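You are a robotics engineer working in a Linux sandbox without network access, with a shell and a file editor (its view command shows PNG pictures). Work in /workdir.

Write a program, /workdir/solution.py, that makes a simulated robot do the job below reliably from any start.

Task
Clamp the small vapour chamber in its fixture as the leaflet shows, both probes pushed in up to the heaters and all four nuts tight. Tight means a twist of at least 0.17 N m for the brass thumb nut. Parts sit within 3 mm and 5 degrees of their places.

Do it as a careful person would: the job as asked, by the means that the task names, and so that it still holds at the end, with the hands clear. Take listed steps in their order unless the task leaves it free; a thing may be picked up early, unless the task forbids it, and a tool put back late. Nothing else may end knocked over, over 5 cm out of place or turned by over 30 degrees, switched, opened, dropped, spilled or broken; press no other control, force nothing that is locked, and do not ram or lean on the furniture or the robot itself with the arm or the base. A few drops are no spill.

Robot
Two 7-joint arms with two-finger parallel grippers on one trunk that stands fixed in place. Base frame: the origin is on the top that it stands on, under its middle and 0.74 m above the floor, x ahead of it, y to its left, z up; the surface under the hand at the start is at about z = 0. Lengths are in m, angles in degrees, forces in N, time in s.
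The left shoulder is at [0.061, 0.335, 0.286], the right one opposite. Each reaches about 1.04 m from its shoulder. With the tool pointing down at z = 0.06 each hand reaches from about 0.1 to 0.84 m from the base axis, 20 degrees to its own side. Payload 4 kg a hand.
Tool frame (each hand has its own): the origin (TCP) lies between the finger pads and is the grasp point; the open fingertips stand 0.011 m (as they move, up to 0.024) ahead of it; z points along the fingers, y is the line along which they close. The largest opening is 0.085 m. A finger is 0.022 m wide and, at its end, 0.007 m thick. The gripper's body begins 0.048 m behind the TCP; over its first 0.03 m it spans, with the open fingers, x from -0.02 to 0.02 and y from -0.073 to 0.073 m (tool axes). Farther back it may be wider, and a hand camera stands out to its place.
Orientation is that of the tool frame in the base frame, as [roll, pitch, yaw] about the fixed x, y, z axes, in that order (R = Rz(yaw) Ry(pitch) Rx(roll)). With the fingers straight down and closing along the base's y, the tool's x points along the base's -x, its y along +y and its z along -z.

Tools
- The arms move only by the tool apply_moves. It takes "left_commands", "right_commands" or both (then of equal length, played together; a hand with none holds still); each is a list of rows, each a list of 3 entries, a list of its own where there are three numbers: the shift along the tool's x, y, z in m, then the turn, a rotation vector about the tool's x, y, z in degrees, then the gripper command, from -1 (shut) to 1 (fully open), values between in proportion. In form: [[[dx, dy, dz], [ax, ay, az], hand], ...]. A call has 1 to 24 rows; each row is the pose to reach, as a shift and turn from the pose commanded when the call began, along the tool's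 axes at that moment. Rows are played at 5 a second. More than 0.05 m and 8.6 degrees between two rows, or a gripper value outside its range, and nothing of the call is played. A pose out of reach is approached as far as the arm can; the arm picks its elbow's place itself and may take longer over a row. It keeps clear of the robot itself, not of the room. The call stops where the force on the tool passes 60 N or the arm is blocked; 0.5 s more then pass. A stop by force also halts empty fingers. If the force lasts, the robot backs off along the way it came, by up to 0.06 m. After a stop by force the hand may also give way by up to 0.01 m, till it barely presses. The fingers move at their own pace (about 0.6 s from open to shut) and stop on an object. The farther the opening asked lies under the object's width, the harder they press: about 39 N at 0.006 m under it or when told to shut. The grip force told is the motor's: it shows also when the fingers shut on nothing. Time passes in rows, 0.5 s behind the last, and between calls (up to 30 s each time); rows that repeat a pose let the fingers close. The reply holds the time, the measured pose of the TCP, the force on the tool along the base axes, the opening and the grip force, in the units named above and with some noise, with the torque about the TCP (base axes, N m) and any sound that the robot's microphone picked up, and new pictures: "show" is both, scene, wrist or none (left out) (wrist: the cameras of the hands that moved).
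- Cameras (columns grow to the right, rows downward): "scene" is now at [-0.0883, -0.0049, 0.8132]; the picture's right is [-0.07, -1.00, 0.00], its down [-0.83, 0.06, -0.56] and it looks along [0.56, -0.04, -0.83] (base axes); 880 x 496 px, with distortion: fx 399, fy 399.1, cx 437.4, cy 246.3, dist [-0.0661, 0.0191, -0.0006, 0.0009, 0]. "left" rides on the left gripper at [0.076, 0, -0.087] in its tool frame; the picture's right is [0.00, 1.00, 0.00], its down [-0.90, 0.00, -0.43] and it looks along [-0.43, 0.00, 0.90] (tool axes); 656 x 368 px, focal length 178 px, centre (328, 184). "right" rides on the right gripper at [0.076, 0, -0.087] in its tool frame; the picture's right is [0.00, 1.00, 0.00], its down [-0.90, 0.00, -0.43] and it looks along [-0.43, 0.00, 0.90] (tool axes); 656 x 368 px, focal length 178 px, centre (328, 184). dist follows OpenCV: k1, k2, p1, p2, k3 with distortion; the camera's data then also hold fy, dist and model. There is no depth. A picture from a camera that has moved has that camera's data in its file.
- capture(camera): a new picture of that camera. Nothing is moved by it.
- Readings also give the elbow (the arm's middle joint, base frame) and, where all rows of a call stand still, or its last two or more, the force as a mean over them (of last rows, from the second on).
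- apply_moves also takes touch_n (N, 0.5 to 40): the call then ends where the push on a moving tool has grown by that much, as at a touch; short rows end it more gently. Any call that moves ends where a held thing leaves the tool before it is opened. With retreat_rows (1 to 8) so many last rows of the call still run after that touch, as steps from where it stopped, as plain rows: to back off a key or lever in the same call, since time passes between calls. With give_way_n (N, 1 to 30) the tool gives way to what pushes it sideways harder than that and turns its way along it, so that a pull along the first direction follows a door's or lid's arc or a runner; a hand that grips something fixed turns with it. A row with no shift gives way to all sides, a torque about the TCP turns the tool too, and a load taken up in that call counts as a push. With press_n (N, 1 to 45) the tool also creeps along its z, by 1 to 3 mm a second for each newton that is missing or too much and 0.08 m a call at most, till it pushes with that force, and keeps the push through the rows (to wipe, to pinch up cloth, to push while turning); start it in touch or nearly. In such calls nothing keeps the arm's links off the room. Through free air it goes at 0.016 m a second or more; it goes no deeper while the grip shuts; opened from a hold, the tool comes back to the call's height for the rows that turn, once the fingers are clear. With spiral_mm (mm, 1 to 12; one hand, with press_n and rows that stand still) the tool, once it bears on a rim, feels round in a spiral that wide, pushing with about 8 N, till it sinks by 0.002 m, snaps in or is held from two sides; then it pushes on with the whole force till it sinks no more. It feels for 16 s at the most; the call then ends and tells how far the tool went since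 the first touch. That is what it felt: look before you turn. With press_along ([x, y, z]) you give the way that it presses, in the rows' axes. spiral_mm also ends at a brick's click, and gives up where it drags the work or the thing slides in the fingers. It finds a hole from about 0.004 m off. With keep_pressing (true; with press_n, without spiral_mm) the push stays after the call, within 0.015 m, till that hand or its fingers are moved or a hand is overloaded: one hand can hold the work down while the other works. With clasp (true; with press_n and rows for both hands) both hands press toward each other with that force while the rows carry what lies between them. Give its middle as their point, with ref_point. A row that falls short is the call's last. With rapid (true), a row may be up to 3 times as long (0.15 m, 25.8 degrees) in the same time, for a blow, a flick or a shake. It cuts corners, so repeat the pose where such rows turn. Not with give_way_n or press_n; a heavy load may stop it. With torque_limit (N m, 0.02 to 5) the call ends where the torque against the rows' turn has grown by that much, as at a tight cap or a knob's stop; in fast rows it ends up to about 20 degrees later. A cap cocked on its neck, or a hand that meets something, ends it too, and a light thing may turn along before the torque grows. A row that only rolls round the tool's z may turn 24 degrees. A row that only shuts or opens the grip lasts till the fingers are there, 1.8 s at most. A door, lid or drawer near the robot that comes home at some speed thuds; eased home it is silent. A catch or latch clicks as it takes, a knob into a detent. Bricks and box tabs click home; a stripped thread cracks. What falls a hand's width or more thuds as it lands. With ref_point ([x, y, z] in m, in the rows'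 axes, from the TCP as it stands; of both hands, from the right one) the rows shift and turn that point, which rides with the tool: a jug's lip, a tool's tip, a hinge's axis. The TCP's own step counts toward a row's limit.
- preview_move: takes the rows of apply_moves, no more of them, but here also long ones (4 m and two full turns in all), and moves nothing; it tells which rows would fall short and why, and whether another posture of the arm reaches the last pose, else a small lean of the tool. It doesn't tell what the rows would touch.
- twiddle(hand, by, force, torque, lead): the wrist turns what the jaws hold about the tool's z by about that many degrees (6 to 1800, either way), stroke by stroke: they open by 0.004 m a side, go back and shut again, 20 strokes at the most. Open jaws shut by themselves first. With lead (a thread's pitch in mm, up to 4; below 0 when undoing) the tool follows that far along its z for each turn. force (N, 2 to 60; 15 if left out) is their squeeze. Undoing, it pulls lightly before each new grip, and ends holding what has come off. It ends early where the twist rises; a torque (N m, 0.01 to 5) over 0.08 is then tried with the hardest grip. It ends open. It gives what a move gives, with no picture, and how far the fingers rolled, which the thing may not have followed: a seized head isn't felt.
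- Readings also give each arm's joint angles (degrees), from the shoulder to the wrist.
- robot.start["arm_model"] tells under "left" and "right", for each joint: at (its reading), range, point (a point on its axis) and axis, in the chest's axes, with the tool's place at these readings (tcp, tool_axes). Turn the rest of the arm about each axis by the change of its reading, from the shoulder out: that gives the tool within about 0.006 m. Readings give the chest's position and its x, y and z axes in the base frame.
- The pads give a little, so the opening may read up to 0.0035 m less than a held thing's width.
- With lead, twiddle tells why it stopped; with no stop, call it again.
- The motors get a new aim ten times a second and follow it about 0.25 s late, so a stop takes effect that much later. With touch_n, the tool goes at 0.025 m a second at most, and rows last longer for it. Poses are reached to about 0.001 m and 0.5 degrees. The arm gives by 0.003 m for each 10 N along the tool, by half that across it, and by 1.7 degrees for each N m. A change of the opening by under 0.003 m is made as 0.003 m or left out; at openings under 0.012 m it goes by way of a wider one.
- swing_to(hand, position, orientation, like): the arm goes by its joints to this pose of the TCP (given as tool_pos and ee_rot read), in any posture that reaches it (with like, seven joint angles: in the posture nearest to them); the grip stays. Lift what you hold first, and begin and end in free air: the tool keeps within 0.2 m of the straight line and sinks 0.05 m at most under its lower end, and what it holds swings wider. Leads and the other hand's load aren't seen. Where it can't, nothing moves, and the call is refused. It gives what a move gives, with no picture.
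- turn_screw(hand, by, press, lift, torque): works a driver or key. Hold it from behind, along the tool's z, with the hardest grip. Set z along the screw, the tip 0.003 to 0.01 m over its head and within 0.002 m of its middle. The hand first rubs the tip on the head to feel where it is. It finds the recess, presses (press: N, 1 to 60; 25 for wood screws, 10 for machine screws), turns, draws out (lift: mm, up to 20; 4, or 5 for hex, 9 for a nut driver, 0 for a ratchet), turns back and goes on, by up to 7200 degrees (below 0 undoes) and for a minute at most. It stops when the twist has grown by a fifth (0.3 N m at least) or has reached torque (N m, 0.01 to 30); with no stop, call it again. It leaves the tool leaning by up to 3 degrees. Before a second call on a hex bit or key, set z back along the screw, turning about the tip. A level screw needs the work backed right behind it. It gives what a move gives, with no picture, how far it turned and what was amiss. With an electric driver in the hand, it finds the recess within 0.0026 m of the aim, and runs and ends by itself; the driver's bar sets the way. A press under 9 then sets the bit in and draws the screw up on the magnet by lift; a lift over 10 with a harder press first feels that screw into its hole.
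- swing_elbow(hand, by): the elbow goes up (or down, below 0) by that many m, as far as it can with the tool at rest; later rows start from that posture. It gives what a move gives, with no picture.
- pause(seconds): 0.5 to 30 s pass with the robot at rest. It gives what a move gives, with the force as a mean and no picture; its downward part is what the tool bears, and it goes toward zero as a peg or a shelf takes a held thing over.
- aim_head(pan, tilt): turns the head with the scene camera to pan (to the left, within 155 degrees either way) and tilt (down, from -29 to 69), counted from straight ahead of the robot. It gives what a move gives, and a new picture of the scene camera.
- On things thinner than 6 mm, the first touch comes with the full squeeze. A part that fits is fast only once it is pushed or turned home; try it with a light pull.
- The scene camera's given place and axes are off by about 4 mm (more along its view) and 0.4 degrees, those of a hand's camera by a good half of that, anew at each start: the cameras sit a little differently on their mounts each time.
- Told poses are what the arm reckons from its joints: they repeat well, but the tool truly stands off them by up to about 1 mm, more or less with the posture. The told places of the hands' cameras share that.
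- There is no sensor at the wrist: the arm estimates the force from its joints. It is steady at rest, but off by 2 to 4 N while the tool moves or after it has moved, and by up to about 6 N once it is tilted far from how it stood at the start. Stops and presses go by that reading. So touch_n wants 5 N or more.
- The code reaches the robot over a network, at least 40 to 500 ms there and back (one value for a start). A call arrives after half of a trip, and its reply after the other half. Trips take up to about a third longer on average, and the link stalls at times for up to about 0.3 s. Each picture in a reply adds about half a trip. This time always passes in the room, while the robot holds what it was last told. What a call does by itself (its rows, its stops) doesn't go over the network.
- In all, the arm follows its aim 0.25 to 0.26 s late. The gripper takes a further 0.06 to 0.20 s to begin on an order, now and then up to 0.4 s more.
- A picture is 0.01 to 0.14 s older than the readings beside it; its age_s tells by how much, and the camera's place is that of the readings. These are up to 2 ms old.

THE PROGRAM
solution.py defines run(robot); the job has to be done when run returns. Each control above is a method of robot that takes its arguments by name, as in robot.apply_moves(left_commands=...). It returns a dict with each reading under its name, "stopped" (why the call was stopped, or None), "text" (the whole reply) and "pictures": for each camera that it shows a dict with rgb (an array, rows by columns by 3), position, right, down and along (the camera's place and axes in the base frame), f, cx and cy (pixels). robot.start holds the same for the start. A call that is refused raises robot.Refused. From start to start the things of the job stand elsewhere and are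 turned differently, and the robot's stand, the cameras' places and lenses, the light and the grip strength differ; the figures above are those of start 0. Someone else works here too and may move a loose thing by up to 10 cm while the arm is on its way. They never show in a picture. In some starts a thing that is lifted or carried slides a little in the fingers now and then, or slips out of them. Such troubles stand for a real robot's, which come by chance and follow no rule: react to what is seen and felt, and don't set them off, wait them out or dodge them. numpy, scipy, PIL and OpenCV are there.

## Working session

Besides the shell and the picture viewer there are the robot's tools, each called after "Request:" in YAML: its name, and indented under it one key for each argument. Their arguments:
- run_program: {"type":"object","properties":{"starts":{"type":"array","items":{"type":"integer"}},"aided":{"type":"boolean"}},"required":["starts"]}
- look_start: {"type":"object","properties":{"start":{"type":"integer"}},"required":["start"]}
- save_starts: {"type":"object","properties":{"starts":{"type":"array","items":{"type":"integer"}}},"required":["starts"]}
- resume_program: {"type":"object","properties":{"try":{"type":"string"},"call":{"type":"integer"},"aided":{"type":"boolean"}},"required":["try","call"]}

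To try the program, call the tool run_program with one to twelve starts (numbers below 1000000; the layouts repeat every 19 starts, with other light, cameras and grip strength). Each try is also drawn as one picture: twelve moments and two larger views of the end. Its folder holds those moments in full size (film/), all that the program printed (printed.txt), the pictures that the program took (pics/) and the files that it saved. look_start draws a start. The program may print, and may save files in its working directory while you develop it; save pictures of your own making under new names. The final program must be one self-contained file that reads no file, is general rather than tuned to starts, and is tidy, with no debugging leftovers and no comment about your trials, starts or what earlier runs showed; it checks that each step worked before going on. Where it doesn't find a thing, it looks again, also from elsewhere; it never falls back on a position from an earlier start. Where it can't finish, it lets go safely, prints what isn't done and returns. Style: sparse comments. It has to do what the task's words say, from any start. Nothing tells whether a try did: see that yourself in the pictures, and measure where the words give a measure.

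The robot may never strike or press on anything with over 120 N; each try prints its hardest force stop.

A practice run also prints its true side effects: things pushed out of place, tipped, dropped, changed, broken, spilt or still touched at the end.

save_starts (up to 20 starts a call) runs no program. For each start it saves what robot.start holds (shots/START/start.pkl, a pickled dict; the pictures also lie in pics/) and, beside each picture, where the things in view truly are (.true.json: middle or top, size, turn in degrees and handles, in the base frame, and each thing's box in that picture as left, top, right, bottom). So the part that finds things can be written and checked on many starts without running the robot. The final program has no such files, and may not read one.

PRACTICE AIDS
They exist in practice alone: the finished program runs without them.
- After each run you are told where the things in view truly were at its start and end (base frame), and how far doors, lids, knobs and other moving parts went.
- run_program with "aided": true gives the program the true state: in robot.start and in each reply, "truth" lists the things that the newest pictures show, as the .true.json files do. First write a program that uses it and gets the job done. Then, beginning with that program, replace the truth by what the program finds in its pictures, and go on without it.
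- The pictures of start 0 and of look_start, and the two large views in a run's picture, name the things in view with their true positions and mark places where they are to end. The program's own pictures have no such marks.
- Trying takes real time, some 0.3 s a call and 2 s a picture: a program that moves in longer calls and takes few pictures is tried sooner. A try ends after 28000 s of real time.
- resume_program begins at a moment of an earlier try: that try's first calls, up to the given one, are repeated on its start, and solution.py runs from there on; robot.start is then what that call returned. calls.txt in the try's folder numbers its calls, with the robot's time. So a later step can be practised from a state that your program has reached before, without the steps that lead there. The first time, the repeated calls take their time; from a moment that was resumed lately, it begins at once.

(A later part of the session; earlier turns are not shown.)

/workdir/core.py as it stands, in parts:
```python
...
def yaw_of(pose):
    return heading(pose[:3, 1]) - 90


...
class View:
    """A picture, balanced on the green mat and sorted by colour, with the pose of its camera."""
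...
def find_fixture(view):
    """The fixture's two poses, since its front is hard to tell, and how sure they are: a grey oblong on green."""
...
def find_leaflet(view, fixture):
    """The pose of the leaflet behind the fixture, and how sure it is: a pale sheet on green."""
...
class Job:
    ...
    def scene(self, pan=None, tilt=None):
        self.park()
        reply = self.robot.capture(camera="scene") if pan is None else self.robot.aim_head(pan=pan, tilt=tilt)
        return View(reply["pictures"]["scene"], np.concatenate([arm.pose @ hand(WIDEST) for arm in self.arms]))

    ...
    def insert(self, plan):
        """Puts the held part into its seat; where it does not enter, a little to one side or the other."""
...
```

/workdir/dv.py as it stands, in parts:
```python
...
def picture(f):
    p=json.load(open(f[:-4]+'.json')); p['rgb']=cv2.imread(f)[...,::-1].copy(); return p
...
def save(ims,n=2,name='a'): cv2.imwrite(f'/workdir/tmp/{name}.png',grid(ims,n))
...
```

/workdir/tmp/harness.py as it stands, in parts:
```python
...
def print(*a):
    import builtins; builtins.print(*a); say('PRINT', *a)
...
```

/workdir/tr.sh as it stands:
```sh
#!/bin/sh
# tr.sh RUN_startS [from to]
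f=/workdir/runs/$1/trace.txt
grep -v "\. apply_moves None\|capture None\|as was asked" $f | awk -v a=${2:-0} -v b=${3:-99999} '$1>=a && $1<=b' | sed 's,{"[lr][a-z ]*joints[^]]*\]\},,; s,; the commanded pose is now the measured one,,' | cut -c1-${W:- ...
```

Request:
run_program:
  starts: [304,305,313,316,317,323,324,332,335,336,342,343]
  aided: true

```text
start 304: the program ran to its end; ended at 1973 s after 868 calls; force stops 0; side effects: none; picture: runs/036_start304/film.png
truly, at the start (base frame, m): heater cradle middle [0.624, 0.157, 0.009], turned -161.0 degrees; copper heater middle [0.693, -0.185, 0.012], turned 174.0 degrees; thermocouple probe middle [0.349, 0.038, 0.008], turned 49.0 degrees; copper heater middle [0.925, -0.048, 0.012], turned 72.0 degrees; thermocouple probe middle [0.192, -0.032, 0.008], turned -65.0 degrees; small vapour chamber middle [0.683, 0.009, 0.002], turned -152.0 degrees; flanged heat sink middle [0.788, -0.274, 0.016], turned -72.0 degrees; spacer sleeve middle [0.214, 0.123, 0.013], turned -36.0 degrees; spacer sleeve middle [0.211, 0.048, 0.013], turned -14.0 degrees; spacer sleeve middle [0.521, 0.115, 0.013], turned -80.0 degrees; spacer sleeve middle [0.395, 0.148, 0.013], turned -21.0 degrees; brass thumb nut middle [0.162, -0.209, 0.009], turned 17.0 degrees; brass thumb nut middle [0.146, -0.107, 0.009], turned 130.0 degrees; brass thumb nut middle [0.231, -0.131, 0.009], turned -53.0 degrees; brass thumb nut middle [0.291, -0.108, 0.009], turned -14.0 degrees; test stack leaflet middle [0.42, -0.272, 0.133], turned 180.0 degrees
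truly, at the end (base frame, m): thermocouple probe middle [0.531, -0.021, 0.02], turned -180.0 degrees; thermocouple probe middle [0.49, -0.021, 0.02], turned -180.0 degrees; flanged heat sink middle [0.51, -0.069, 0.061], turned 0.0 degrees; spacer sleeve middle [0.448, -0.041, 0.066], turned -68.0 degrees; spacer sleeve middle [0.572, -0.097, 0.066], turned -59.0 degrees; spacer sleeve middle [0.572, -0.042, 0.066], turned -96.0 degrees; spacer sleeve middle [0.448, -0.097, 0.066], turned -52.0 degrees; brass thumb nut middle [0.448, -0.042, 0.088], turned 2.0 degrees; brass thumb nut middle [0.572, -0.098, 0.088], turned 160.0 degrees; brass thumb nut middle [0.448, -0.098, 0.088], turned -82.0 degrees; brass thumb nut middle [0.572, -0.042, 0.088], turned -44.0 degrees; wiring chart middle [0.511, -0.564, 0.133], turned -1.0 degrees; test stack leaflet middle [0.42, -0.272, 0.133], turned 180.0 degrees
Trying again: the part has slipped out of the fingers.
Trying again: the probe 1 does not go in.
The stack is built and clamped.

start 305: the program ran to its end; ended at 1727 s after 758 calls; force stops 0; side effects: none; picture: runs/036_start305/film.png
truly, at the start (base frame, m): heater cradle middle [0.729, 0.073, 0.009], turned 151.0 degrees; copper heater middle [0.552, 0.145, 0.012], turned 167.0 degrees; thermocouple probe middle [0.103, -0.103, 0.008], turned 53.0 degrees; copper heater middle [0.594, 0.097, 0.012], turned 172.0 degrees; thermocouple probe middle [0.338, 0.168, 0.008], turned -141.0 degrees; small vapour chamber middle [0.744, -0.017, 0.002], turned 170.0 degrees; flanged heat sink middle [0.866, -0.177, 0.016], turned -165.0 degrees; spacer sleeve middle [0.425, 0.151, 0.013], turned -55.0 degrees; spacer sleeve middle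 [0.18, -0.262, 0.013], turned 103.0 degrees; spacer sleeve middle [0.465, 0.079, 0.013], turned -25.0 degrees; spacer sleeve middle [0.388, -0.139, 0.013], turned 25.0 degrees; brass thumb nut middle [0.175, -0.191, 0.009], turned -107.0 degrees; brass thumb nut middle [0.524, -0.175, 0.009], turned -121.0 degrees; brass thumb nut middle [0.219, -0.073, 0.009], turned 109.0 degrees; brass thumb nut middle [0.342, -0.159, 0.009], turned -80.0 degrees; test stack leaflet middle [0.522, -0.317, 0.133], turned -180.0 degrees
truly, at the end (base frame, m): thermocouple probe middle [0.49, -0.021, 0.02], turned -180.0 degrees; thermocouple probe middle [0.529, -0.021, 0.02], turned -180.0 degrees; flanged heat sink middle [0.511, -0.07, 0.061], turned -180.0 degrees; spacer sleeve middle [0.572, -0.098, 0.066], turned -84.0 degrees; spacer sleeve middle [0.448, -0.042, 0.066], turned 64.0 degrees; spacer sleeve middle [0.572, -0.042, 0.066], turned -25.0 degrees; spacer sleeve middle [0.448, -0.098, 0.066], turned 24.0 degrees; brass thumb nut middle [0.448, -0.042, 0.088], turned -108.0 degrees; brass thumb nut middle [0.572, -0.042, 0.088], turned 171.0 degrees; brass thumb nut middle [0.572, -0.098, 0.088], turned 59.0 degrees; brass thumb nut middle [0.448, -0.098, 0.088], turned -95.0 degrees; wiring chart middle [0.51, -0.561, 0.133], turned 0.0 degrees; test stack leaflet middle [0.522, -0.317, 0.133], turned -180.0 degrees
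Trying again: the part has slipped out of the fingers.
Trying again: the part has slipped out of the fingers.
The stack is built and clamped.

start 313: the program ran to its end; ended at 2016 s after 779 calls; force stops 0; side effects: none; picture: runs/036_start313/film.png
truly, at the start (base frame, m): heater cradle middle [0.9, 0.09, 0.009], turned 70.0 degrees; copper heater middle [0.724, -0.187, 0.012], turned -160.0 degrees; thermocouple probe middle [0.338, 0.128, 0.008], turned 18.0 degrees; copper heater middle [0.676, 0.107, 0.012], turned 100.0 degrees; thermocouple probe middle [0.058, -0.125, 0.008], turned 85.0 degrees; small vapour chamber middle [0.683, -0.005, 0.002], turned 150.0 degrees; flanged heat sink middle [0.833, -0.114, 0.016], turned 65.0 degrees; spacer sleeve middle [0.562, -0.16, 0.013], turned -123.0 degrees; spacer sleeve middle [0.171, -0.053, 0.013], turned -153.0 degrees; spacer sleeve middle [0.256, -0.067, 0.013], turned -178.0 degrees; spacer sleeve middle [0.128, -0.062, 0.013], turned 114.0 degrees; brass thumb nut middle [0.228, -0.116, 0.009], turned -96.0 degrees; brass thumb nut middle [0.43, 0.166, 0.009], turned -68.0 degrees; brass thumb nut middle [0.372, -0.068, 0.009], turned 101.0 degrees; brass thumb nut middle [0.391, 0.034, 0.009], turned -78.0 degrees; test stack leaflet middle [0.474, -0.304, 0.133], turned 177.0 degrees
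truly, at the end (base frame, m): thermocouple probe middle [0.53, -0.021, 0.02], turned -180.0 degrees; thermocouple probe middle [0.491, -0.021, 0.02], turned -180.0 degrees; flanged heat sink middle [0.511, -0.07, 0.061], turned 0.0 degrees; spacer sleeve middle [0.572, -0.042, 0.066], turned -154.0 degrees; spacer sleeve middle [0.572, -0.098, 0.066], turned -168.0 degrees; spacer sleeve middle [0.448, -0.098, 0.066], turned 137.0 degrees; spacer sleeve middle [0.448, -0.043, 0.066], turned 69.0 degrees; brass thumb nut middle [0.448, -0.042, 0.088], turned -132.0 degrees; brass thumb nut middle [0.572, -0.098, 0.088], turned -116.0 degrees; brass thumb nut middle [0.572, -0.042, 0.088], turned 64.0 degrees; brass thumb nut middle [0.448, -0.098, 0.088], turned -90.0 degrees; wiring chart middle [0.51, -0.561, 0.133], turned 0.0 degrees; test stack leaflet middle [0.474, -0.304, 0.133], turned 177.0 degrees
Trying again: the part has slipped out of the fingers.
Trying again: the fingers closed to 36 mm on the chamber.
The stack is built and clamped.

start 316: the program ran to its end; ended at 1593 s after 642 calls; force stops 0; side effects: none; picture: runs/036_start316/film.png
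truly, at the start (base frame, m): heater cradle middle [0.714, 0.251, 0.009], turned -123.0 degrees; copper heater middle [0.646, 0.076, 0.012], turned -121.0 degrees; thermocouple probe middle [0.284, 0.092, 0.008], turned -178.0 degrees; copper heater middle [0.574, -0.173, 0.012], turned 67.0 degrees; thermocouple probe middle [0.113, -0.056, 0.008], turned -155.0 degrees; small vapour chamber middle [0.63, -0.02, 0.002], turned -178.0 degrees; flanged heat sink middle [0.788, -0.151, 0.016], turned -170.0 degrees; spacer sleeve middle [0.098, 0.017, 0.013], turned 50.0 degrees; spacer sleeve middle [0.071, -0.145, 0.013], turned -146.0 degrees; spacer sleeve middle [0.236, -0.04, 0.013], turned 158.0 degrees; spacer sleeve middle [0.232, 0.077, 0.013], turned 40.0 degrees; brass thumb nut middle [0.399, 0.092, 0.009], turned -121.0 degrees; brass thumb nut middle [0.293, 0.209, 0.009], turned -1.0 degrees; brass thumb nut middle [0.169, -0.059, 0.009], turned -13.0 degrees; brass thumb nut middle [0.169, -0.169, 0.009], turned -86.0 degrees; test stack leaflet middle [0.415, -0.32, 0.133], turned -179.0 degrees
truly, at the end (base frame, m): heater cradle middle [0.41, -0.07, 0.021], turned 180.0 degrees; thermocouple probe middle [0.43, -0.021, 0.02], turned -180.0 degrees; thermocouple probe middle [0.391, -0.021, 0.02], turned -180.0 degrees; flanged heat sink middle [0.411, -0.069, 0.061], turned -180.0 degrees; spacer sleeve middle [0.347, -0.042, 0.066], turned 50.0 degrees; spacer sleeve middle [0.471, -0.098, 0.066], turned 155.0 degrees; spacer sleeve middle [0.471, -0.042, 0.066], turned 128.0 degrees; spacer sleeve middle [0.348, -0.097, 0.066], turned 12.0 degrees; brass thumb nut middle [0.472, -0.042, 0.088], turned -157.0 degrees; brass thumb nut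 middle [0.348, -0.042, 0.088], turned -50.0 degrees; brass thumb nut middle [0.348, -0.098, 0.088], turned -58.0 degrees; brass thumb nut middle [0.472, -0.098, 0.088], turned -75.0 degrees; wiring chart middle [0.41, -0.561, 0.133], turned 0.0 degrees; test stack leaflet middle [0.415, -0.32, 0.133], turned -179.0 degrees
The stack is built and clamped.

start 317: the program ran to its end; ended at 2318 s after 1049 calls; force stops 0; side effects: none; picture: runs/036_start317/film.png
truly, at the start (base frame, m): heater cradle middle [0.326, -0.081, 0.009], turned -150.0 degrees; copper heater middle [0.115, 0.161, 0.012], turned 18.0 degrees; thermocouple probe middle [0.632, 0.057, 0.008], turned 10.0 degrees; copper heater middle [0.379, 0.151, 0.012], turned 89.0 degrees; thermocouple probe middle [0.693, -0.094, 0.008], turned 134.0 degrees; small vapour chamber middle [0.265, 0.05, 0.01], turned 5.0 degrees; flanged heat sink middle [0.175, -0.175, 0.016], turned -122.0 degrees; spacer sleeve middle [0.799, 0.137, 0.013], turned 61.0 degrees; spacer sleeve middle [0.655, -0.021, 0.013], turned -80.0 degrees; spacer sleeve middle [0.534, 0.163, 0.013], turned -95.0 degrees; spacer sleeve middle [0.451, -0.186, 0.013], turned -116.0 degrees; brass thumb nut middle [0.459, 0.174, 0.009], turned 109.0 degrees; brass thumb nut middle [0.799, 0.003, 0.009], turned 68.0 degrees; brass thumb nut middle [0.822, 0.286, 0.009], turned 10.0 degrees; brass thumb nut middle [0.857, -0.125, 0.009], turned -34.0 degrees; test stack leaflet middle [0.433, 0.319, 0.133], turned 0.0 degrees
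truly, at the end (base frame, m): heater cradle middle [0.279, -0.064, 0.009], turned -151.0 degrees; copper heater middle [0.115, 0.161, 0.012], turned 18.0 degrees; thermocouple probe middle [0.632, 0.057, 0.008], turned 10.0 degrees; copper heater middle [0.379, 0.151, 0.012], turned 89.0 degrees; thermocouple probe middle [0.693, -0.094, 0.008], turned 134.0 degrees; small vapour chamber middle [0.265, 0.05, 0.01], turned 5.0 degrees; flanged heat sink middle [0.175, -0.175, 0.016], turned -122.0 degrees; spacer sleeve middle [0.799, 0.137, 0.013], turned 61.0 degrees; spacer sleeve middle [0.655, -0.021, 0.013], turned -80.0 degrees; spacer sleeve middle [0.534, 0.163, 0.013], turned -95.0 degrees; spacer sleeve middle [0.451, -0.186, 0.013], turned -116.0 degrees; brass thumb nut middle [0.459, 0.174, 0.009], turned 109.0 degrees; brass thumb nut middle [0.799, 0.003, 0.009], turned 68.0 degrees; brass thumb nut middle [0.822, 0.286, 0.009], turned 10.0 degrees; brass thumb nut middle [0.857, -0.125, 0.009], turned -34.0 degrees; wiring chart middle [0.49, 0.561, 0.133], turned 180.0 degrees
Trying again: no cradle can be taken.
Trying again: no cradle can be taken.
Trying again: no cradle can be taken.
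Trying again: no cradle can be taken.
Not finished, since the cradle does not get into its seat. Not done: cradle, heater 1, heater 2, probe 1, probe 2, chamber, heat sink, sleeve 1, sleeve 2, sleeve 3, sleeve 4, nut 1, nut 2, nut 3, nut 4.

start 323: the program ran to its end; ended at 1907 s after 737 calls; force stops 0; side effects: none; picture: runs/036_start323/film.png
truly, at the start (base frame, m): heater cradle middle [0.624, 0.157, 0.009], turned -161.0 degrees; copper heater middle [0.693, -0.185, 0.012], turned 174.0 degrees; thermocouple probe middle [0.349, 0.038, 0.008], turned 49.0 degrees; copper heater middle [0.925, -0.048, 0.012], turned 72.0 degrees; thermocouple probe middle [0.192, -0.032, 0.008], turned -65.0 degrees; small vapour chamber middle [0.683, 0.009, 0.002], turned -152.0 degrees; flanged heat sink middle [0.788, -0.274, 0.016], turned -72.0 degrees; spacer sleeve middle [0.214, 0.123, 0.013], turned -36.0 degrees; spacer sleeve middle [0.211, 0.048, 0.013], turned -14.0 degrees; spacer sleeve middle [0.521, 0.115, 0.013], turned -80.0 degrees; spacer sleeve middle [0.395, 0.148, 0.013], turned -21.0 degrees; brass thumb nut middle [0.162, -0.209, 0.009], turned 17.0 degrees; brass thumb nut middle [0.146, -0.107, 0.009], turned 130.0 degrees; brass thumb nut middle [0.231, -0.131, 0.009], turned -53.0 degrees; brass thumb nut middle [0.291, -0.108, 0.009], turned -14.0 degrees; test stack leaflet middle [0.42, -0.272, 0.133], turned 180.0 degrees
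truly, at the end (base frame, m): thermocouple probe middle [0.529, -0.021, 0.02], turned -179.0 degrees; thermocouple probe middle [0.49, -0.02, 0.02], turned -179.0 degrees; flanged heat sink middle [0.51, -0.069, 0.061], turned 0.0 degrees; spacer sleeve middle [0.447, -0.042, 0.066], turned -66.0 degrees; spacer sleeve middle [0.448, -0.098, 0.066], turned -43.0 degrees; spacer sleeve middle [0.571, -0.042, 0.066], turned -96.0 degrees; spacer sleeve middle [0.572, -0.098, 0.066], turned -51.0 degrees; brass thumb nut middle [0.448, -0.042, 0.088], turned 37.0 degrees; brass thumb nut middle [0.572, -0.098, 0.088], turned 156.0 degrees; brass thumb nut middle [0.448, -0.098, 0.088], turned -80.0 degrees; brass thumb nut middle [0.572, -0.042, 0.088], turned -47.0 degrees; wiring chart middle [0.51, -0.561, 0.133], turned 0.0 degrees; test stack leaflet middle [0.42, -0.272, 0.133], turned 180.0 degrees
Trying again: the part has slipped out of the fingers.
The stack is built and clamped.

start 324: the program ran to its end; ended at 1601 s after 636 calls; force stops 0; side effects: none; picture: runs/036_start324/film.png
truly, at the start (base frame, m): heater cradle middle [0.729, 0.073, 0.009], turned 151.0 degrees; copper heater middle [0.552, 0.145, 0.012], turned 167.0 degrees; thermocouple probe middle [0.103, -0.103, 0.008], turned 53.0 degrees; copper heater middle [0.594, 0.097, 0.012], turned 172.0 degrees; thermocouple probe middle [0.338, 0.168, 0.008], turned -141.0 degrees; small vapour chamber middle [0.744, -0.017, 0.002], turned 170.0 degrees; flanged heat sink middle [0.866, -0.177, 0.016], turned -165.0 degrees; spacer sleeve middle [0.425, 0.151, 0.013], turned -55.0 degrees; spacer sleeve middle [0.18, -0.262, 0.013], turned 103.0 degrees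; spacer sleeve middle [0.465, 0.079, 0.013], turned -25.0 degrees; spacer sleeve middle [0.388, -0.139, 0.013], turned 25.0 degrees; brass thumb nut middle [0.175, -0.191, 0.009], turned -107.0 degrees; brass thumb nut middle [0.524, -0.175, 0.009], turned -121.0 degrees; brass thumb nut middle [0.219, -0.073, 0.009], turned 109.0 degrees; brass thumb nut middle [0.342, -0.159, 0.009], turned -80.0 degrees; test stack leaflet middle [0.522, -0.317, 0.133], turned -180.0 degrees
truly, at the end (base frame, m): thermocouple probe middle [0.49, -0.021, 0.02], turned -180.0 degrees; thermocouple probe middle [0.53, -0.021, 0.02], turned -180.0 degrees; flanged heat sink middle [0.511, -0.07, 0.061], turned -180.0 degrees; spacer sleeve middle [0.571, -0.098, 0.066], turned -84.0 degrees; spacer sleeve middle [0.447, -0.042, 0.066], turned 88.0 degrees; spacer sleeve middle [0.571, -0.042, 0.066], turned -39.0 degrees; spacer sleeve middle [0.448, -0.098, 0.066], turned 10.0 degrees; brass thumb nut middle [0.448, -0.042, 0.088], turned -93.0 degrees; brass thumb nut middle [0.572, -0.042, 0.088], turned -138.0 degrees; brass thumb nut middle [0.572, -0.098, 0.088], turned 60.0 degrees; brass thumb nut middle [0.448, -0.098, 0.088], turned -96.0 degrees; wiring chart middle [0.51, -0.561, 0.133], turned 0.0 degrees; test stack leaflet middle [0.522, -0.317, 0.133], turned -180.0 degrees
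The stack is built and clamped.

start 332: the program ran to its end; ended at 1885 s after 780 calls; force stops 0; side effects: none; picture: runs/036_start332/film.png
truly, at the start (base frame, m): heater cradle middle [0.9, 0.09, 0.009], turned 70.0 degrees; copper heater middle [0.724, -0.187, 0.012], turned -160.0 degrees; thermocouple probe middle [0.338, 0.128, 0.008], turned 18.0 degrees; copper heater middle [0.676, 0.107, 0.012], turned 100.0 degrees; thermocouple probe middle [0.058, -0.125, 0.008], turned 85.0 degrees; small vapour chamber middle [0.683, -0.005, 0.002], turned 150.0 degrees; flanged heat sink middle [0.833, -0.114, 0.016], turned 65.0 degrees; spacer sleeve middle [0.562, -0.16, 0.013], turned -123.0 degrees; spacer sleeve middle [0.171, -0.053, 0.013], turned -153.0 degrees; spacer sleeve middle [0.256, -0.067, 0.013], turned -178.0 degrees; spacer sleeve middle [0.128, -0.062, 0.013], turned 114.0 degrees; brass thumb nut middle [0.228, -0.116, 0.009], turned -96.0 degrees; brass thumb nut middle [0.43, 0.166, 0.009], turned -68.0 degrees; brass thumb nut middle [0.372, -0.068, 0.009], turned 101.0 degrees; brass thumb nut middle [0.391, 0.034, 0.009], turned -78.0 degrees; test stack leaflet middle [0.474, -0.304, 0.133], turned 177.0 degrees
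truly, at the end (base frame, m): thermocouple probe middle [0.53, -0.021, 0.02], turned 180.0 degrees; thermocouple probe middle [0.49, -0.021, 0.02], turned 180.0 degrees; flanged heat sink middle [0.511, -0.07, 0.061], turned 0.0 degrees; spacer sleeve middle [0.572, -0.042, 0.066], turned -32.0 degrees; spacer sleeve middle [0.572, -0.098, 0.066], turned 177.0 degrees; spacer sleeve middle [0.448, -0.098, 0.066], turned 137.0 degrees; spacer sleeve middle [0.449, -0.042, 0.066], turned 69.0 degrees; brass thumb nut middle [0.448, -0.042, 0.088], turned -127.0 degrees; brass thumb nut middle [0.572, -0.098, 0.088], turned -116.0 degrees; brass thumb nut middle [0.572, -0.042, 0.088], turned 70.0 degrees; brass thumb nut middle [0.448, -0.098, 0.088], turned -90.0 degrees; wiring chart middle [0.51, -0.561, 0.133], turned 0.0 degrees; test stack leaflet middle [0.474, -0.304, 0.133], turned 177.0 degrees
Trying again: the fingers closed to 0 mm on the heater.
The stack is built and clamped.

start 335: the program ran to its end; ended at 1607 s after 676 calls; force stops 0; side effects: none; picture: runs/036_start335/film.png
truly, at the start (base frame, m): heater cradle middle [0.714, 0.251, 0.009], turned -123.0 degrees; copper heater middle [0.646, 0.076, 0.012], turned -121.0 degrees; thermocouple probe middle [0.284, 0.092, 0.008], turned -178.0 degrees; copper heater middle [0.574, -0.173, 0.012], turned 67.0 degrees; thermocouple probe middle [0.113, -0.056, 0.008], turned -155.0 degrees; small vapour chamber middle [0.63, -0.02, 0.002], turned -178.0 degrees; flanged heat sink middle [0.788, -0.151, 0.016], turned -170.0 degrees; spacer sleeve middle [0.098, 0.017, 0.013], turned 50.0 degrees; spacer sleeve middle [0.071, -0.145, 0.013], turned -146.0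 degrees; spacer sleeve middle [0.236, -0.04, 0.013], turned 158.0 degrees; spacer sleeve middle [0.232, 0.077, 0.013], turned 40.0 degrees; brass thumb nut middle [0.399, 0.092, 0.009], turned -121.0 degrees; brass thumb nut middle [0.293, 0.209, 0.009], turned -1.0 degrees; brass thumb nut middle [0.169, -0.059, 0.009], turned -13.0 degrees; brass thumb nut middle [0.169, -0.169, 0.009], turned -86.0 degrees; test stack leaflet middle [0.415, -0.32, 0.133], turned -179.0 degrees
truly, at the end (base frame, m): thermocouple probe middle [0.43, -0.021, 0.02], turned 180.0 degrees; thermocouple probe middle [0.391, -0.021, 0.02], turned 180.0 degrees; flanged heat sink middle [0.411, -0.069, 0.061], turned 180.0 degrees; spacer sleeve middle [0.471, -0.098, 0.066], turned 5.0 degrees; spacer sleeve middle [0.347, -0.042, 0.066], turned 155.0 degrees; spacer sleeve middle [0.472, -0.042, 0.066], turned 128.0 degrees; spacer sleeve middle [0.348, -0.098, 0.066], turned 11.0 degrees; brass thumb nut middle [0.472, -0.042, 0.088], turned -153.0 degrees; brass thumb nut middle [0.348, -0.042, 0.088], turned -49.0 degrees; brass thumb nut middle [0.348, -0.098, 0.088], turned -76.0 degrees; brass thumb nut middle [0.472, -0.098, 0.088], turned -75.0 degrees; wiring chart middle [0.41, -0.561, 0.133], turned 0.0 degrees; test stack leaflet middle [0.415, -0.32, 0.133], turned -179.0 degrees
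The stack is built and clamped.

start 336: the program ran to its end; ended at 1899 s after 864 calls; force stops 0; side effects: none; picture: runs/036_start336/film.png
truly, at the start (base frame, m): heater cradle middle [0.326, -0.081, 0.009], turned -150.0 degrees; copper heater middle [0.115, 0.161, 0.012], turned 18.0 degrees; thermocouple probe middle [0.632, 0.057, 0.008], turned 10.0 degrees; copper heater middle [0.379, 0.151, 0.012], turned 89.0 degrees; thermocouple probe middle [0.693, -0.094, 0.008], turned 134.0 degrees; small vapour chamber middle [0.265, 0.05, 0.01], turned 5.0 degrees; flanged heat sink middle [0.175, -0.175, 0.016], turned -122.0 degrees; spacer sleeve middle [0.799, 0.137, 0.013], turned 61.0 degrees; spacer sleeve middle [0.655, -0.021, 0.013], turned -80.0 degrees; spacer sleeve middle [0.534, 0.163, 0.013], turned -95.0 degrees; spacer sleeve middle [0.451, -0.186, 0.013], turned -116.0 degrees; brass thumb nut middle [0.459, 0.174, 0.009], turned 109.0 degrees; brass thumb nut middle [0.799, 0.003, 0.009], turned 68.0 degrees; brass thumb nut middle [0.822, 0.286, 0.009], turned 10.0 degrees; brass thumb nut middle [0.857, -0.125, 0.009], turned -34.0 degrees; test stack leaflet middle [0.433, 0.319, 0.133], turned 0.0 degrees
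truly, at the end (base frame, m): heater cradle middle [0.49, 0.07, 0.021], turned 180.0 degrees; thermocouple probe middle [0.51, 0.021, 0.02], turned 0.0 degrees; thermocouple probe middle [0.469, 0.021, 0.02], turned 0.0 degrees; flanged heat sink middle [0.491, 0.069, 0.061], turned 0.0 degrees; spacer sleeve middle [0.551, 0.042, 0.066], turned 75.0 degrees; spacer sleeve middle [0.551, 0.098, 0.066], turned -79.0 degrees; spacer sleeve middle [0.429, 0.042, 0.066], turned -141.0 degrees; spacer sleeve middle [0.428, 0.098, 0.066], turned -86.0 degrees; brass thumb nut middle [0.428, 0.042, 0.088], turned 73.0 degrees; brass thumb nut middle [0.552, 0.098, 0.088], turned 53.0 degrees; brass thumb nut middle [0.428, 0.098, 0.088], turned -112.0 degrees; brass thumb nut middle [0.552, 0.042, 0.088], turned -39.0 degrees; wiring chart middle [0.49, 0.561, 0.133], turned 180.0 degrees; test stack leaflet middle [0.433, 0.319, 0.133], turned 0.0 degrees
Trying again: the part has slipped out of the fingers.
The stack is built and clamped.

start 342: the program ran to its end; ended at 2414 s after 724 calls; force stops 0; side effects: none; picture: runs/036_start342/film.png
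truly, at the start (base frame, m): heater cradle middle [0.624, 0.157, 0.009], turned -161.0 degrees; copper heater middle [0.693, -0.185, 0.012], turned 174.0 degrees; thermocouple probe middle [0.349, 0.038, 0.008], turned 49.0 degrees; copper heater middle [0.925, -0.048, 0.012], turned 72.0 degrees; thermocouple probe middle [0.192, -0.032, 0.008], turned -65.0 degrees; small vapour chamber middle [0.683, 0.009, 0.002], turned -152.0 degrees; flanged heat sink middle [0.788, -0.274, 0.016], turned -72.0 degrees; spacer sleeve middle [0.214, 0.123, 0.013], turned -36.0 degrees; spacer sleeve middle [0.211, 0.048, 0.013], turned -14.0 degrees; spacer sleeve middle [0.521, 0.115, 0.013], turned -80.0 degrees; spacer sleeve middle [0.395, 0.148, 0.013], turned -21.0 degrees; brass thumb nut middle [0.162, -0.209, 0.009], turned 17.0 degrees; brass thumb nut middle [0.146, -0.107, 0.009], turned 130.0 degrees; brass thumb nut middle [0.231, -0.131, 0.009], turned -53.0 degrees; brass thumb nut middle [0.291, -0.108, 0.009], turned -14.0 degrees; test stack leaflet middle [0.42, -0.272, 0.133], turned 180.0 degrees
truly, at the end (base frame, m): thermocouple probe middle [0.53, -0.021, 0.02], turned 179.0 degrees; thermocouple probe middle [0.491, -0.021, 0.02], turned 180.0 degrees; flanged heat sink middle [0.51, -0.069, 0.061], turned 0.0 degrees; spacer sleeve middle [0.448, -0.042, 0.066], turned -68.0 degrees; spacer sleeve middle [0.448, -0.097, 0.066], turned -45.0 degrees; spacer sleeve middle [0.572, -0.042, 0.066], turned -96.0 degrees; spacer sleeve middle [0.572, -0.097, 0.066], turned -52.0 degrees; brass thumb nut middle [0.448, -0.042, 0.088], turned 5.0 degrees; brass thumb nut middle [0.572, -0.098, 0.088], turned 163.0 degrees; brass thumb nut middle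 [0.448, -0.098, 0.088], turned -84.0 degrees; brass thumb nut middle [0.572, -0.042, 0.088], turned -36.0 degrees; wiring chart middle [0.511, -0.566, 0.133], turned -1.0 degrees; test stack leaflet middle [0.42, -0.272, 0.133], turned 180.0 degrees
The stack is built and clamped.

start 343: the program ran to its end; ended at 1926 s after 697 calls; force stops 0; side effects: none; picture: runs/036_start343/film.png
truly, at the start (base frame, m): heater cradle middle [0.729, 0.073, 0.009], turned 151.0 degrees; copper heater middle [0.552, 0.145, 0.012], turned 167.0 degrees; thermocouple probe middle [0.103, -0.103, 0.008], turned 53.0 degrees; copper heater middle [0.594, 0.097, 0.012], turned 172.0 degrees; thermocouple probe middle [0.338, 0.168, 0.008], turned -141.0 degrees; small vapour chamber middle [0.744, -0.017, 0.002], turned 170.0 degrees; flanged heat sink middle [0.866, -0.177, 0.016], turned -165.0 degrees; spacer sleeve middle [0.425, 0.151, 0.013], turned -55.0 degrees; spacer sleeve middle [0.18, -0.262, 0.013], turned 103.0 degrees; spacer sleeve middle [0.465, 0.079, 0.013], turned -25.0 degrees; spacer sleeve middle [0.388, -0.139, 0.013], turned 25.0 degrees; brass thumb nut middle [0.175, -0.191, 0.009], turned -107.0 degrees; brass thumb nut middle [0.524, -0.175, 0.009], turned -121.0 degrees; brass thumb nut middle [0.219, -0.073, 0.009], turned 109.0 degrees; brass thumb nut middle [0.342, -0.159, 0.009], turned -80.0 degrees; test stack leaflet middle [0.522, -0.317, 0.133], turned -180.0 degrees
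truly, at the end (base frame, m): heater cradle middle [0.51, -0.07, 0.021], turned -180.0 degrees; thermocouple probe middle [0.49, -0.021, 0.02], turned -180.0 degrees; thermocouple probe middle [0.53, -0.021, 0.02], turned 180.0 degrees; flanged heat sink middle [0.51, -0.071, 0.061], turned 180.0 degrees; spacer sleeve middle [0.572, -0.097, 0.066], turned -71.0 degrees; spacer sleeve middle [0.447, -0.042, 0.066], turned 88.0 degrees; spacer sleeve middle [0.572, -0.042, 0.066], turned -24.0 degrees; spacer sleeve middle [0.448, -0.097, 0.066], turned 11.0 degrees; brass thumb nut middle [0.448, -0.042, 0.088], turned -95.0 degrees; brass thumb nut middle [0.572, -0.042, 0.088], turned -129.0 degrees; brass thumb nut middle [0.572, -0.098, 0.088], turned 127.0 degrees; brass thumb nut middle [0.448, -0.098, 0.088], turned -88.0 degrees; wiring chart middle [0.51, -0.561, 0.133], turned 0.0 degrees; test stack leaflet middle [0.522, -0.317, 0.133], turned -180.0 degrees
Trying again: the part has slipped out of the fingers.
Trying again: the fingers closed to 0 mm on the nut.
The stack is built and clamped.
```

```bash
cd /workdir; grep -n "leant\|hardest" runs/036_*/trace.txt | cut -c1-230 | awk -F: '{c[$1]++; if (c[$1]<=4) print}'; echo; W=200 ./tr.sh 036_start317 0 200
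```

```text
  22   40.4 TROUBLE in gauge the fixture cannot be measured
  52   83.1 TROUBLE in gauge the fixture cannot be measured
  71  111.4 TROUBLE in gauge the fixture cannot be measured
  98  148.9 TROUBLE in gauge the fixture cannot be measured
 109  164.9   . aim_head {'pan': 0, 'tilt': 60}
 126  191.7 gauge L [490.2  70.    0.7]y90t0 leaflet [561.9 106.8   0. ]y-248t0 mount [-0.5 -2.2 -0.2] cradle:0.9 heater: probe:0.9,0.9 chamber:0.3 sink:0.9 sleeve:1.0,1.0,0.3,0.3 nut:0.9,0.7,0.6,0.3 
 139  217.0 gauge R [491.6  70.6   0.1]y90t0 leaflet [555.9 104.8   0. ]y-249t0 mount [ 1.6  4.2 -2.7] cradle:1.0 heater: probe:0.9,0.9 chamber:0.3 sink:0.9 sleeve:1.0,0.9,0.3,0.3,0.3 nut:0.9,0.8,0.7 
 139  217.0 plan NONE cradle[327.2 -78.3   9. ] y30 t0 s0.96 p1.1 cpu4
 148  235.7 study cradle [327.2 -78.3   9. ] F[-153.  164.    9.]t0 s0.97 TRUTH [-152.  165.    9.]t0 cpu3
 148  235.7 plan NONE cradle[328.8 -81.1   9.1] y-150 t0 s0.98 p1.2S cpu4
 153  266.6 feel [ 0.  -0.4 -4.5  0.1 -0.  -0. ] F[0.4, 0.6, 0.4] 
 155  269.9 nudge cradle[328.8 -81.1   9.1] y-150 t0 s0.98 p1.2S -> None cpu11
 165  281.0 study cradle [328.8 -81.1   9.1] F[-151.  159.    9.]t0 s0.97 TRUTH [-151.  159.    9.]t0 cpu3
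 165  281.0 plan NONE cradle[333.8 -80.    9.1] y30 t0 s0.98 p1.2S cpu4
 177  327.4 nudge cradle[333.8 -80.    9.1] y30 t0 s0.98 p1.2S -> None cpu12
 192  342.1 study cradle [333.8 -80.    9.1] F[-120.  211.    9.]t0 s0.91 TRUTH [-121.  212.    8.]t0 
 192  342.1 plan NONE cradle[278.2 -50.    9.7] y-151 t0 s0.98 p1.3S cpu4
```

```bash
cd /workdir; ls runs/036_start317/pics | grep png | head -30; grep -n "def find_fixture" -B2 -A70 src/b_vision.py
```

```text
000_left.png
000_right.png
000_scene.png
015_scene.png
019_left.png
022_left.png
026_left.png
042_right.png
052_right.png
064_right.png
080_left.png
083_left.png
087_left.png
1012_left.png
1015_left.png
1019_left.png
102_right.png
1036_right.png
1039_right.png
1042_right.png
1058_left.png
1061_left.png
1066_left.png
1081_right.png
1084_right.png
1087_right.png
1104_left.png
1107_left.png
110_right.png
1112_left.png
423-
424-
425:def find_fixture(view):
426-    """The fixture's two poses, since its front is hard to tell, and how sure they are: a grey oblong on green."""
427-    step = 4
428-    xs, ys = np.arange(-100, 1100, step), np.arange(-750, 750, step)
429-    points = np.stack([*np.meshgrid(xs, ys, indexing="ij"), np.full((len(xs), len(ys)), PLATE_TOP)], -1)
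430-    seen = view.sees(points.reshape(-1, 3)).reshape(points.shape[:2])
431-    grey, mat = ((view.has(c, points) & seen).astype(np.float32) for c in ("pale", "mat"))
432-    cells = np.stack(np.meshgrid(*[np.arange(-38, 39) * step] * 2, indexing="ij"), -1)
433-    best = (0.0, frame())
434-    for yaw in range(0, 180, 4):
435-        outside = (np.abs(cells @ frame(yaw=yaw)[:2, :2]) - (75, 90)).max(2)
436-        face, border = ((outside < -2) & (outside > -22)).astype(np.float32), ((outside > 5) & (outside < 20)).astype(np.float32)
437-        scores = cv2.filter2D(grey, -1, face / face.sum()) * cv2.filter2D(mat, -1, border / border.sum())
438-        i, j = np.unravel_index(scores.argmax(), scores.shape)
439-        if scores[i, j] > best[0]:
440-            best = (scores[i, j], frame(xs[i], ys[j], 0, yaw))
441-    return [fit(PLATE, best[1] @ frame(yaw=end) @ frame(23), [view], reach=4) for end in (0, 180)], float(best[0])
442-
443-
444-def find_leaflet(view, fixture):
445-    """The pose of the leaflet behind the fixture, and how sure it is: a pale sheet on green."""
446-    up, across = (SHEET[3] - SHEET[0]) / norm(SHEET[3] - SHEET[0]), np.linspace(-190, 190, 12)
447-
448-    def border(margin):
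449-        foot = [SHEET[0] * Z + y * Y - margin * up for y in across]
450-        return np.array(foot + [SHEET[0] * Z + s * (210 + margin) * Y + t * up for s in (1, -1) for t in range(20, 200, 25)])
451-
452-    inner, outer = np.r_[border(-4), border(-12)], np.r_[border(6), border(16)]
453-    shifts = (lattice(150, 6) + 190 * X) @ fixture[:3, :3].T
454-    best = (0.0, fixture @ frame(120))
455-    for yaw in range(-24, 25, 2):
456-        pose = fixture @ frame(yaw=yaw)
457-        scores = (view.has("pale", apply(pose, inner) + shifts[:, None]).mean(1)
458-                  * view.has("mat", apply(pose, outer) + shifts[:, None]).mean(1))
459-        if scores.max() > best[0]:
460-            best = (scores.max(), moved(pose, shifts[scores.argmax()]))
461-    return fit(LEAFLET, best[1], [view], reach=2), float(best[0])
```

```bash
cd /workdir; python - <<'EOF'
import sys; sys.path.insert(0,'/workdir')
from dv import *
fs=sorted(glob.glob('runs/036_start317/pics/*scene.png'),key=lambda f:int(os.path.basename(f).split('_')[0]))[:3]; print(fs)
ims=[]
for f in fs:
    p=picture(f); v=View(p); poses,sure=find_fixture(v); L=[find_leaflet(v,q) for q in poses]
    print(f,sure,[(q[:3,3].round(),round(yaw_of(q)),l[0][:3,3].round(),round(yaw_of(l[0])),round(l[1],2)) for q,l in zip(poses,L)])
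    ims.append(np.ascontiguousarray(p['rgb'][...,::-1]))
save(ims,1)
EOF
```

```text
['runs/036_start317/pics/000_scene.png', 'runs/036_start317/pics/015_scene.png', 'runs/036_start317/pics/132_scene.png']
runs/036_start317/pics/000_scene.png 0.8917988538742065 [(array([485.,  70.,   0.]), -270, array([596., 111.,   0.]), -258, 0.29), (array([484.,  24.,   0.]), -90, array([561., -23.,   0.]), -115, 0.29)]
runs/036_start317/pics/015_scene.png 0.8967927694320679 [(array([485.,  70.,   0.]), 90, array([563., 109.,   0.]), -246, 0.28), (array([484.,  24.,   0.]), -90, array([563., -24.,   0.]), -115, 0.29)]
runs/036_start317/pics/132_scene.png 0.9010845422744751 [(array([485.,  70.,   0.]), 90, array([561., 106.,   0.]), -248, 0.29), (array([484.,  23.,   0.]), -90, array([560., -21.,   0.]), -116, 0.29)]
```

View /workdir/tmp/a.png

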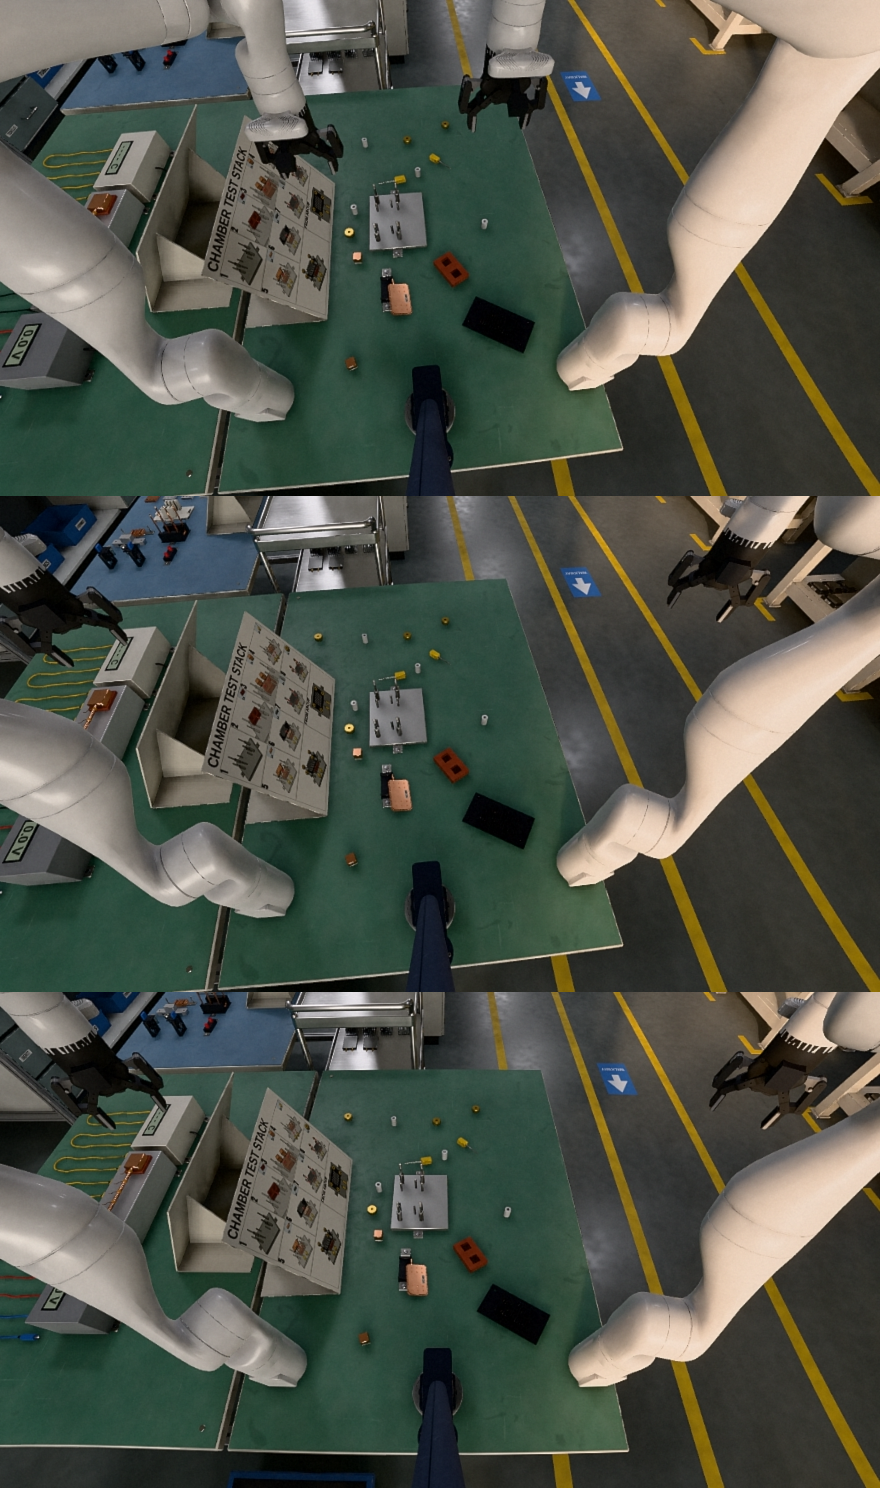

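```bash
cd /workdir; sed -n 1,196p src/b_vision.py
```

```text
# ---------------------------------------------------------------- pictures

NO_BOXES = np.zeros((0, 4, 4))
OPPONENT = np.array([[0.25, 0.35, 0.2], [1.1, -1.1, 0.0], [0.35, 0.35, -0.7]], np.float32)
FLAT = (20, 20, 0, 0, 0, 20)


def sample(image, uv, how=cv2.INTER_LINEAR):
    """The image at points given as (rows, columns, 2)."""
    return cv2.remap(image, np.ascontiguousarray(uv, np.float32), None, how, borderMode=cv2.BORDER_REPLICATE)


class View:
    """A picture, balanced on the green mat and sorted by colour, with the pose of its camera."""

    def __init__(self, picture, screens=NO_BOXES):
        self.focal = np.array([picture["f"], picture.get("fy", picture["f"])])
        self.centre = np.array([picture["cx"], picture["cy"]]) - 0.5
        self.pose = frame(*np.multiply(picture["position"], 1000))
        self.pose[:3, :3] = Rotation.from_matrix(np.c_[picture["right"], picture["down"], picture["along"]]).as_matrix()
        self.screens = screens
        rgb = np.asarray(picture["rgb"], np.float32)
        if picture.get("dist") is not None:
            lens = np.array([[self.focal[0], 0, self.centre[0]], [0, self.focal[1], self.centre[1]], [0, 0, 1]])
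            rgb = cv2.undistort(rgb, lens, np.asarray(picture["dist"], float))
        self.size = np.array(rgb.shape[1::-1])
        self.sort_colours(cv2.GaussianBlur(rgb, (0, 0), 0.6))

    def sort_colours(self, rgb):
        red, blue = (np.log((rgb[..., k] + 6) / (rgb[..., 1] + 6)) for k in (0, 2))
        green = (red < -0.12) & (red + blue < -0.25) & (blue < 0.15) & (blue > -0.6) & (rgb[..., 1] > 35)
        if green.mean() > 0.02:
            cast = np.exp([-0.31 - np.median(red[green]), 0, -0.16 - np.median(blue[green])])
            gains = cast * 120 / np.median(rgb[..., 1][green])
        else:
            gains = np.ones(3)
        glare = rgb[..., 1] > 235
        rgb = rgb * gains.astype(np.float32)
        self.image = rgb @ OPPONENT.T
        hue, depth, value = cv2.split(cv2.cvtColor(cv2.GaussianBlur(rgb, (0, 0), 0.6), cv2.COLOR_RGB2HSV))
        hue = wrap(hue - 90) + 90
        warm = (depth > 0.17) & (depth * value > 14)
        mat = (hue > 95) & (hue < 190) & (depth > 0.085) & (depth * value > 7) & (value > 22) & ~glare
        self.depth, self.value = depth, value
        self.colours = {
            "mat": mat,
            "red": warm & (hue < 19),
            "copper": warm & (hue > 14) & (hue < 37),
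            "yellow": warm & (hue > 35) & (hue < 68),
            "pale": (depth < 0.17) & (value > 60) & ~mat | glare,
            "glare": glare,
            "gleam": glare | (value > 190) & (hue < 68) & (depth > 0.08),
            "black": (value < 45) & ~mat & ~warm | (value < 150) & (depth < 0.3) & (hue > 200),
        }

    @property
    def eye(self):
        return self.pose[:3, 3]

    def behind(self, *boxes):
        """This view with more things that hide what lies behind them."""
        view = copy.copy(self)
        view.screens = np.concatenate([self.screens, *boxes])
        return view

    def project(self, points):
        local = (points - self.eye) @ self.pose[:3, :3]
        return local[..., :2] / np.maximum(local[..., 2:], 1) * self.focal + self.centre

    def ground(self, uv, z):
        """Where the rays of these pixels meet the level z."""
        uv = np.atleast_2d(uv)
        rays = np.c_[(uv - self.centre) / self.focal, np.ones(len(uv))] @ self.pose[:3, :3].T
        return self.eye + rays * (z - self.eye[2]) / np.minimum(rays[:, 2:], -1e-3)

    def sees(self, points, margin=3, screened=True):
        uv = self.project(points)
        within = ((uv > margin) & (uv < self.size - 1 - margin)).all(1)
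        return within & ~hidden(points, self.eye, self.screens) if screened else within

    def at(self, points):
        """The rows and columns at which points show."""
        uv = np.clip(np.round(self.project(points)), 0, self.size - 1).astype(int)
        return uv[..., 1], uv[..., 0]

    def has(self, colour, points):
        return self.colours[colour][self.at(points)]

    def cover(self, boxes, labels=1):
        """A map of what the boxes take up in the picture, with the label of the topmost."""
        picture = np.zeros(self.size[::-1], np.uint8)
        for points, label in sorted(zip(corners(boxes), np.broadcast_to(labels, len(boxes))), key=lambda b: b[0][:, 2].max()):
            if ((points - self.eye) @ self.pose[:3, 2]).min() > 10:
                cv2.fillConvexPoly(picture, cv2.convexHull(np.round(self.project(points)).astype(np.int32)), int(label))
        return picture

    def pixel(self, point):
        """The size of a pixel at that point."""
        return max(1.0, (point - self.eye) @ self.pose[:3, 2]) / self.focal[0]

    def edges(self, shape, pose):
        """The visible edge points of a shape, with their pixels, normals and lengths in the picture."""
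        points, steps = shape.edges(apply(inv(pose), self.eye))
        points, steps = apply(pose, points), steps @ pose[:3, :3].T
        seen = self.sees(points)
        points, steps = points[seen], steps[seen]
        uv = self.project(points)
        along = self.project(points + steps) - uv
        length = norm(along, axis=1) + 1e-9
        return points, uv, along[:, ::-1] * (1, -1) / length[:, None], length

    def contrast(self, uv, normals, half=0.75, how=cv2.INTER_LINEAR):
        return norm(sample(self.image, uv + half * normals, how) - sample(self.image, uv - half * normals, how), axis=-1)

    def nearest_edges(self, uv, normals, reach):
        """How far along each normal the likeliest edge lies, and how much it counts."""
        offsets = np.arange(-reach - 1, reach + 1.01, 0.25)
        strength = self.contrast(uv[:, None] + normals[:, None] * offsets[:, None], normals[:, None], 0.5, cv2.INTER_CUBIC)
        before, middle, after = strength[:, :-2], strength[:, 1:-1], strength[:, 2:]
        merit = middle * np.exp(-0.5 * (offsets[1:-1] / (0.7 * reach)) ** 2) * (middle >= before) * (middle >= after)
        rows, best = np.arange(len(uv)), merit.argmax(1)
        a, b, c = before[rows, best], middle[rows, best], after[rows, best]
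        shift = offsets[1:-1][best] + 0.125 * (a - c) / np.minimum(a - 2 * b + c, -1e-6)
        return shift, np.clip((b - 4) / 12, 0, 1) * (merit[rows, best] > 0)


def edge_equations(shape, pose, view, reach):
    """Linear equations for the shift and turn of a shape, with their errors and weights."""
    points, uv, normals, length = view.edges(shape, pose)
    if len(points) < 4:
        return np.zeros((0, 6)), np.zeros(0), np.zeros(0)
    error, weight = view.nearest_edges(uv, normals, reach)
    slope = np.stack([((view.project(points + 0.1 * a) - uv) * normals).sum(1) * 10 for a in (X, Y, Z)], 1)
    return np.c_[slope, np.radians(np.cross(points - pose[:3, 3], slope))], error, weight * np.minimum(length, 1.5)


def fit(shape, pose, views, freedom=FLAT, reach=3.0, axes=np.eye(3)):
    """Moves a shape till its edges lie on those in the views.

    freedom tells how far off its shift and turn along the axes may be.
    """
    basis = np.kron(np.eye(2), axes) * freedom
    total = np.zeros(6)
    for width in (reach, max(1.5, 0.6 * reach), max(1.2, 0.35 * reach), 1.2, 1.0):
        rows, error, weight = (np.concatenate(a) for a in zip(*(edge_equations(shape, pose, v, width) for v in views)))
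        rows = rows @ basis
        step = np.zeros(6)
        for _ in range(4):
            trust = 1.5 * weight / (1 + ((error - rows @ step) / (0.35 * width)) ** 2)
            step = np.linalg.solve(rows.T * trust @ rows + np.eye(6), rows.T * trust @ error - total)
        total += step
        pose = moved(pose, *np.split(basis @ step, 2))
    return pose


def support(shape, pose, view):
    """The share of a shape's visible edges that the picture bears out."""
    points, uv, normals, length = view.edges(shape, pose)
    if length.sum() < 10:
        return 0.0
    error, weight = view.nearest_edges(uv, normals, 1.5)
    return float(np.average(weight * np.exp(-0.5 * (error / 0.6) ** 2), weights=length))


def best_match(shape, poses, shifts, view, half=1.0):
    """Of the poses, each tried at all the shifts, the one that lies best on the picture's edges."""
    best = (0.0, poses[0])
    for pose in poses:
        points, _, normals, length = view.edges(shape, pose)
        if len(points) < 4:
            continue
        some = slice(None, None, 1 + len(points) // 120)
        strength = view.contrast(view.project(points[some] + shifts[:, None]), normals[some], half)
        scores = strength / (strength + 40) @ length[some] / length[some].sum()
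        if scores.max() > best[0]:
            best = (scores.max(), moved(pose, shifts[scores.argmax()]))
    return best[1]


def lattice(reach, step, first=X, second=Y):
    ticks = np.arange(-round(reach / step), round(reach / step) + 1) * step
    return np.array([a * first + b * second for a in ticks for b in ticks])


# ---------------------------------------------------------------- finding things

COLOUR = {"cradle": "red", "heater": "copper", "chamber": "copper", "probe": "yellow", "nut": "yellow",
          "sleeve": "pale", "sink": "black"}
SHINY = ("heater", "chamber", "nut")
AREAS = {"cradle": (1500, 8000), "heater": (120, 1500), "chamber": (1200, 7000), "probe": (200, 1600),
         "nut": (130, 1600), "sleeve": (60, 1100), "sink": (4000, 26000)}
CLOSE = 1.3
```

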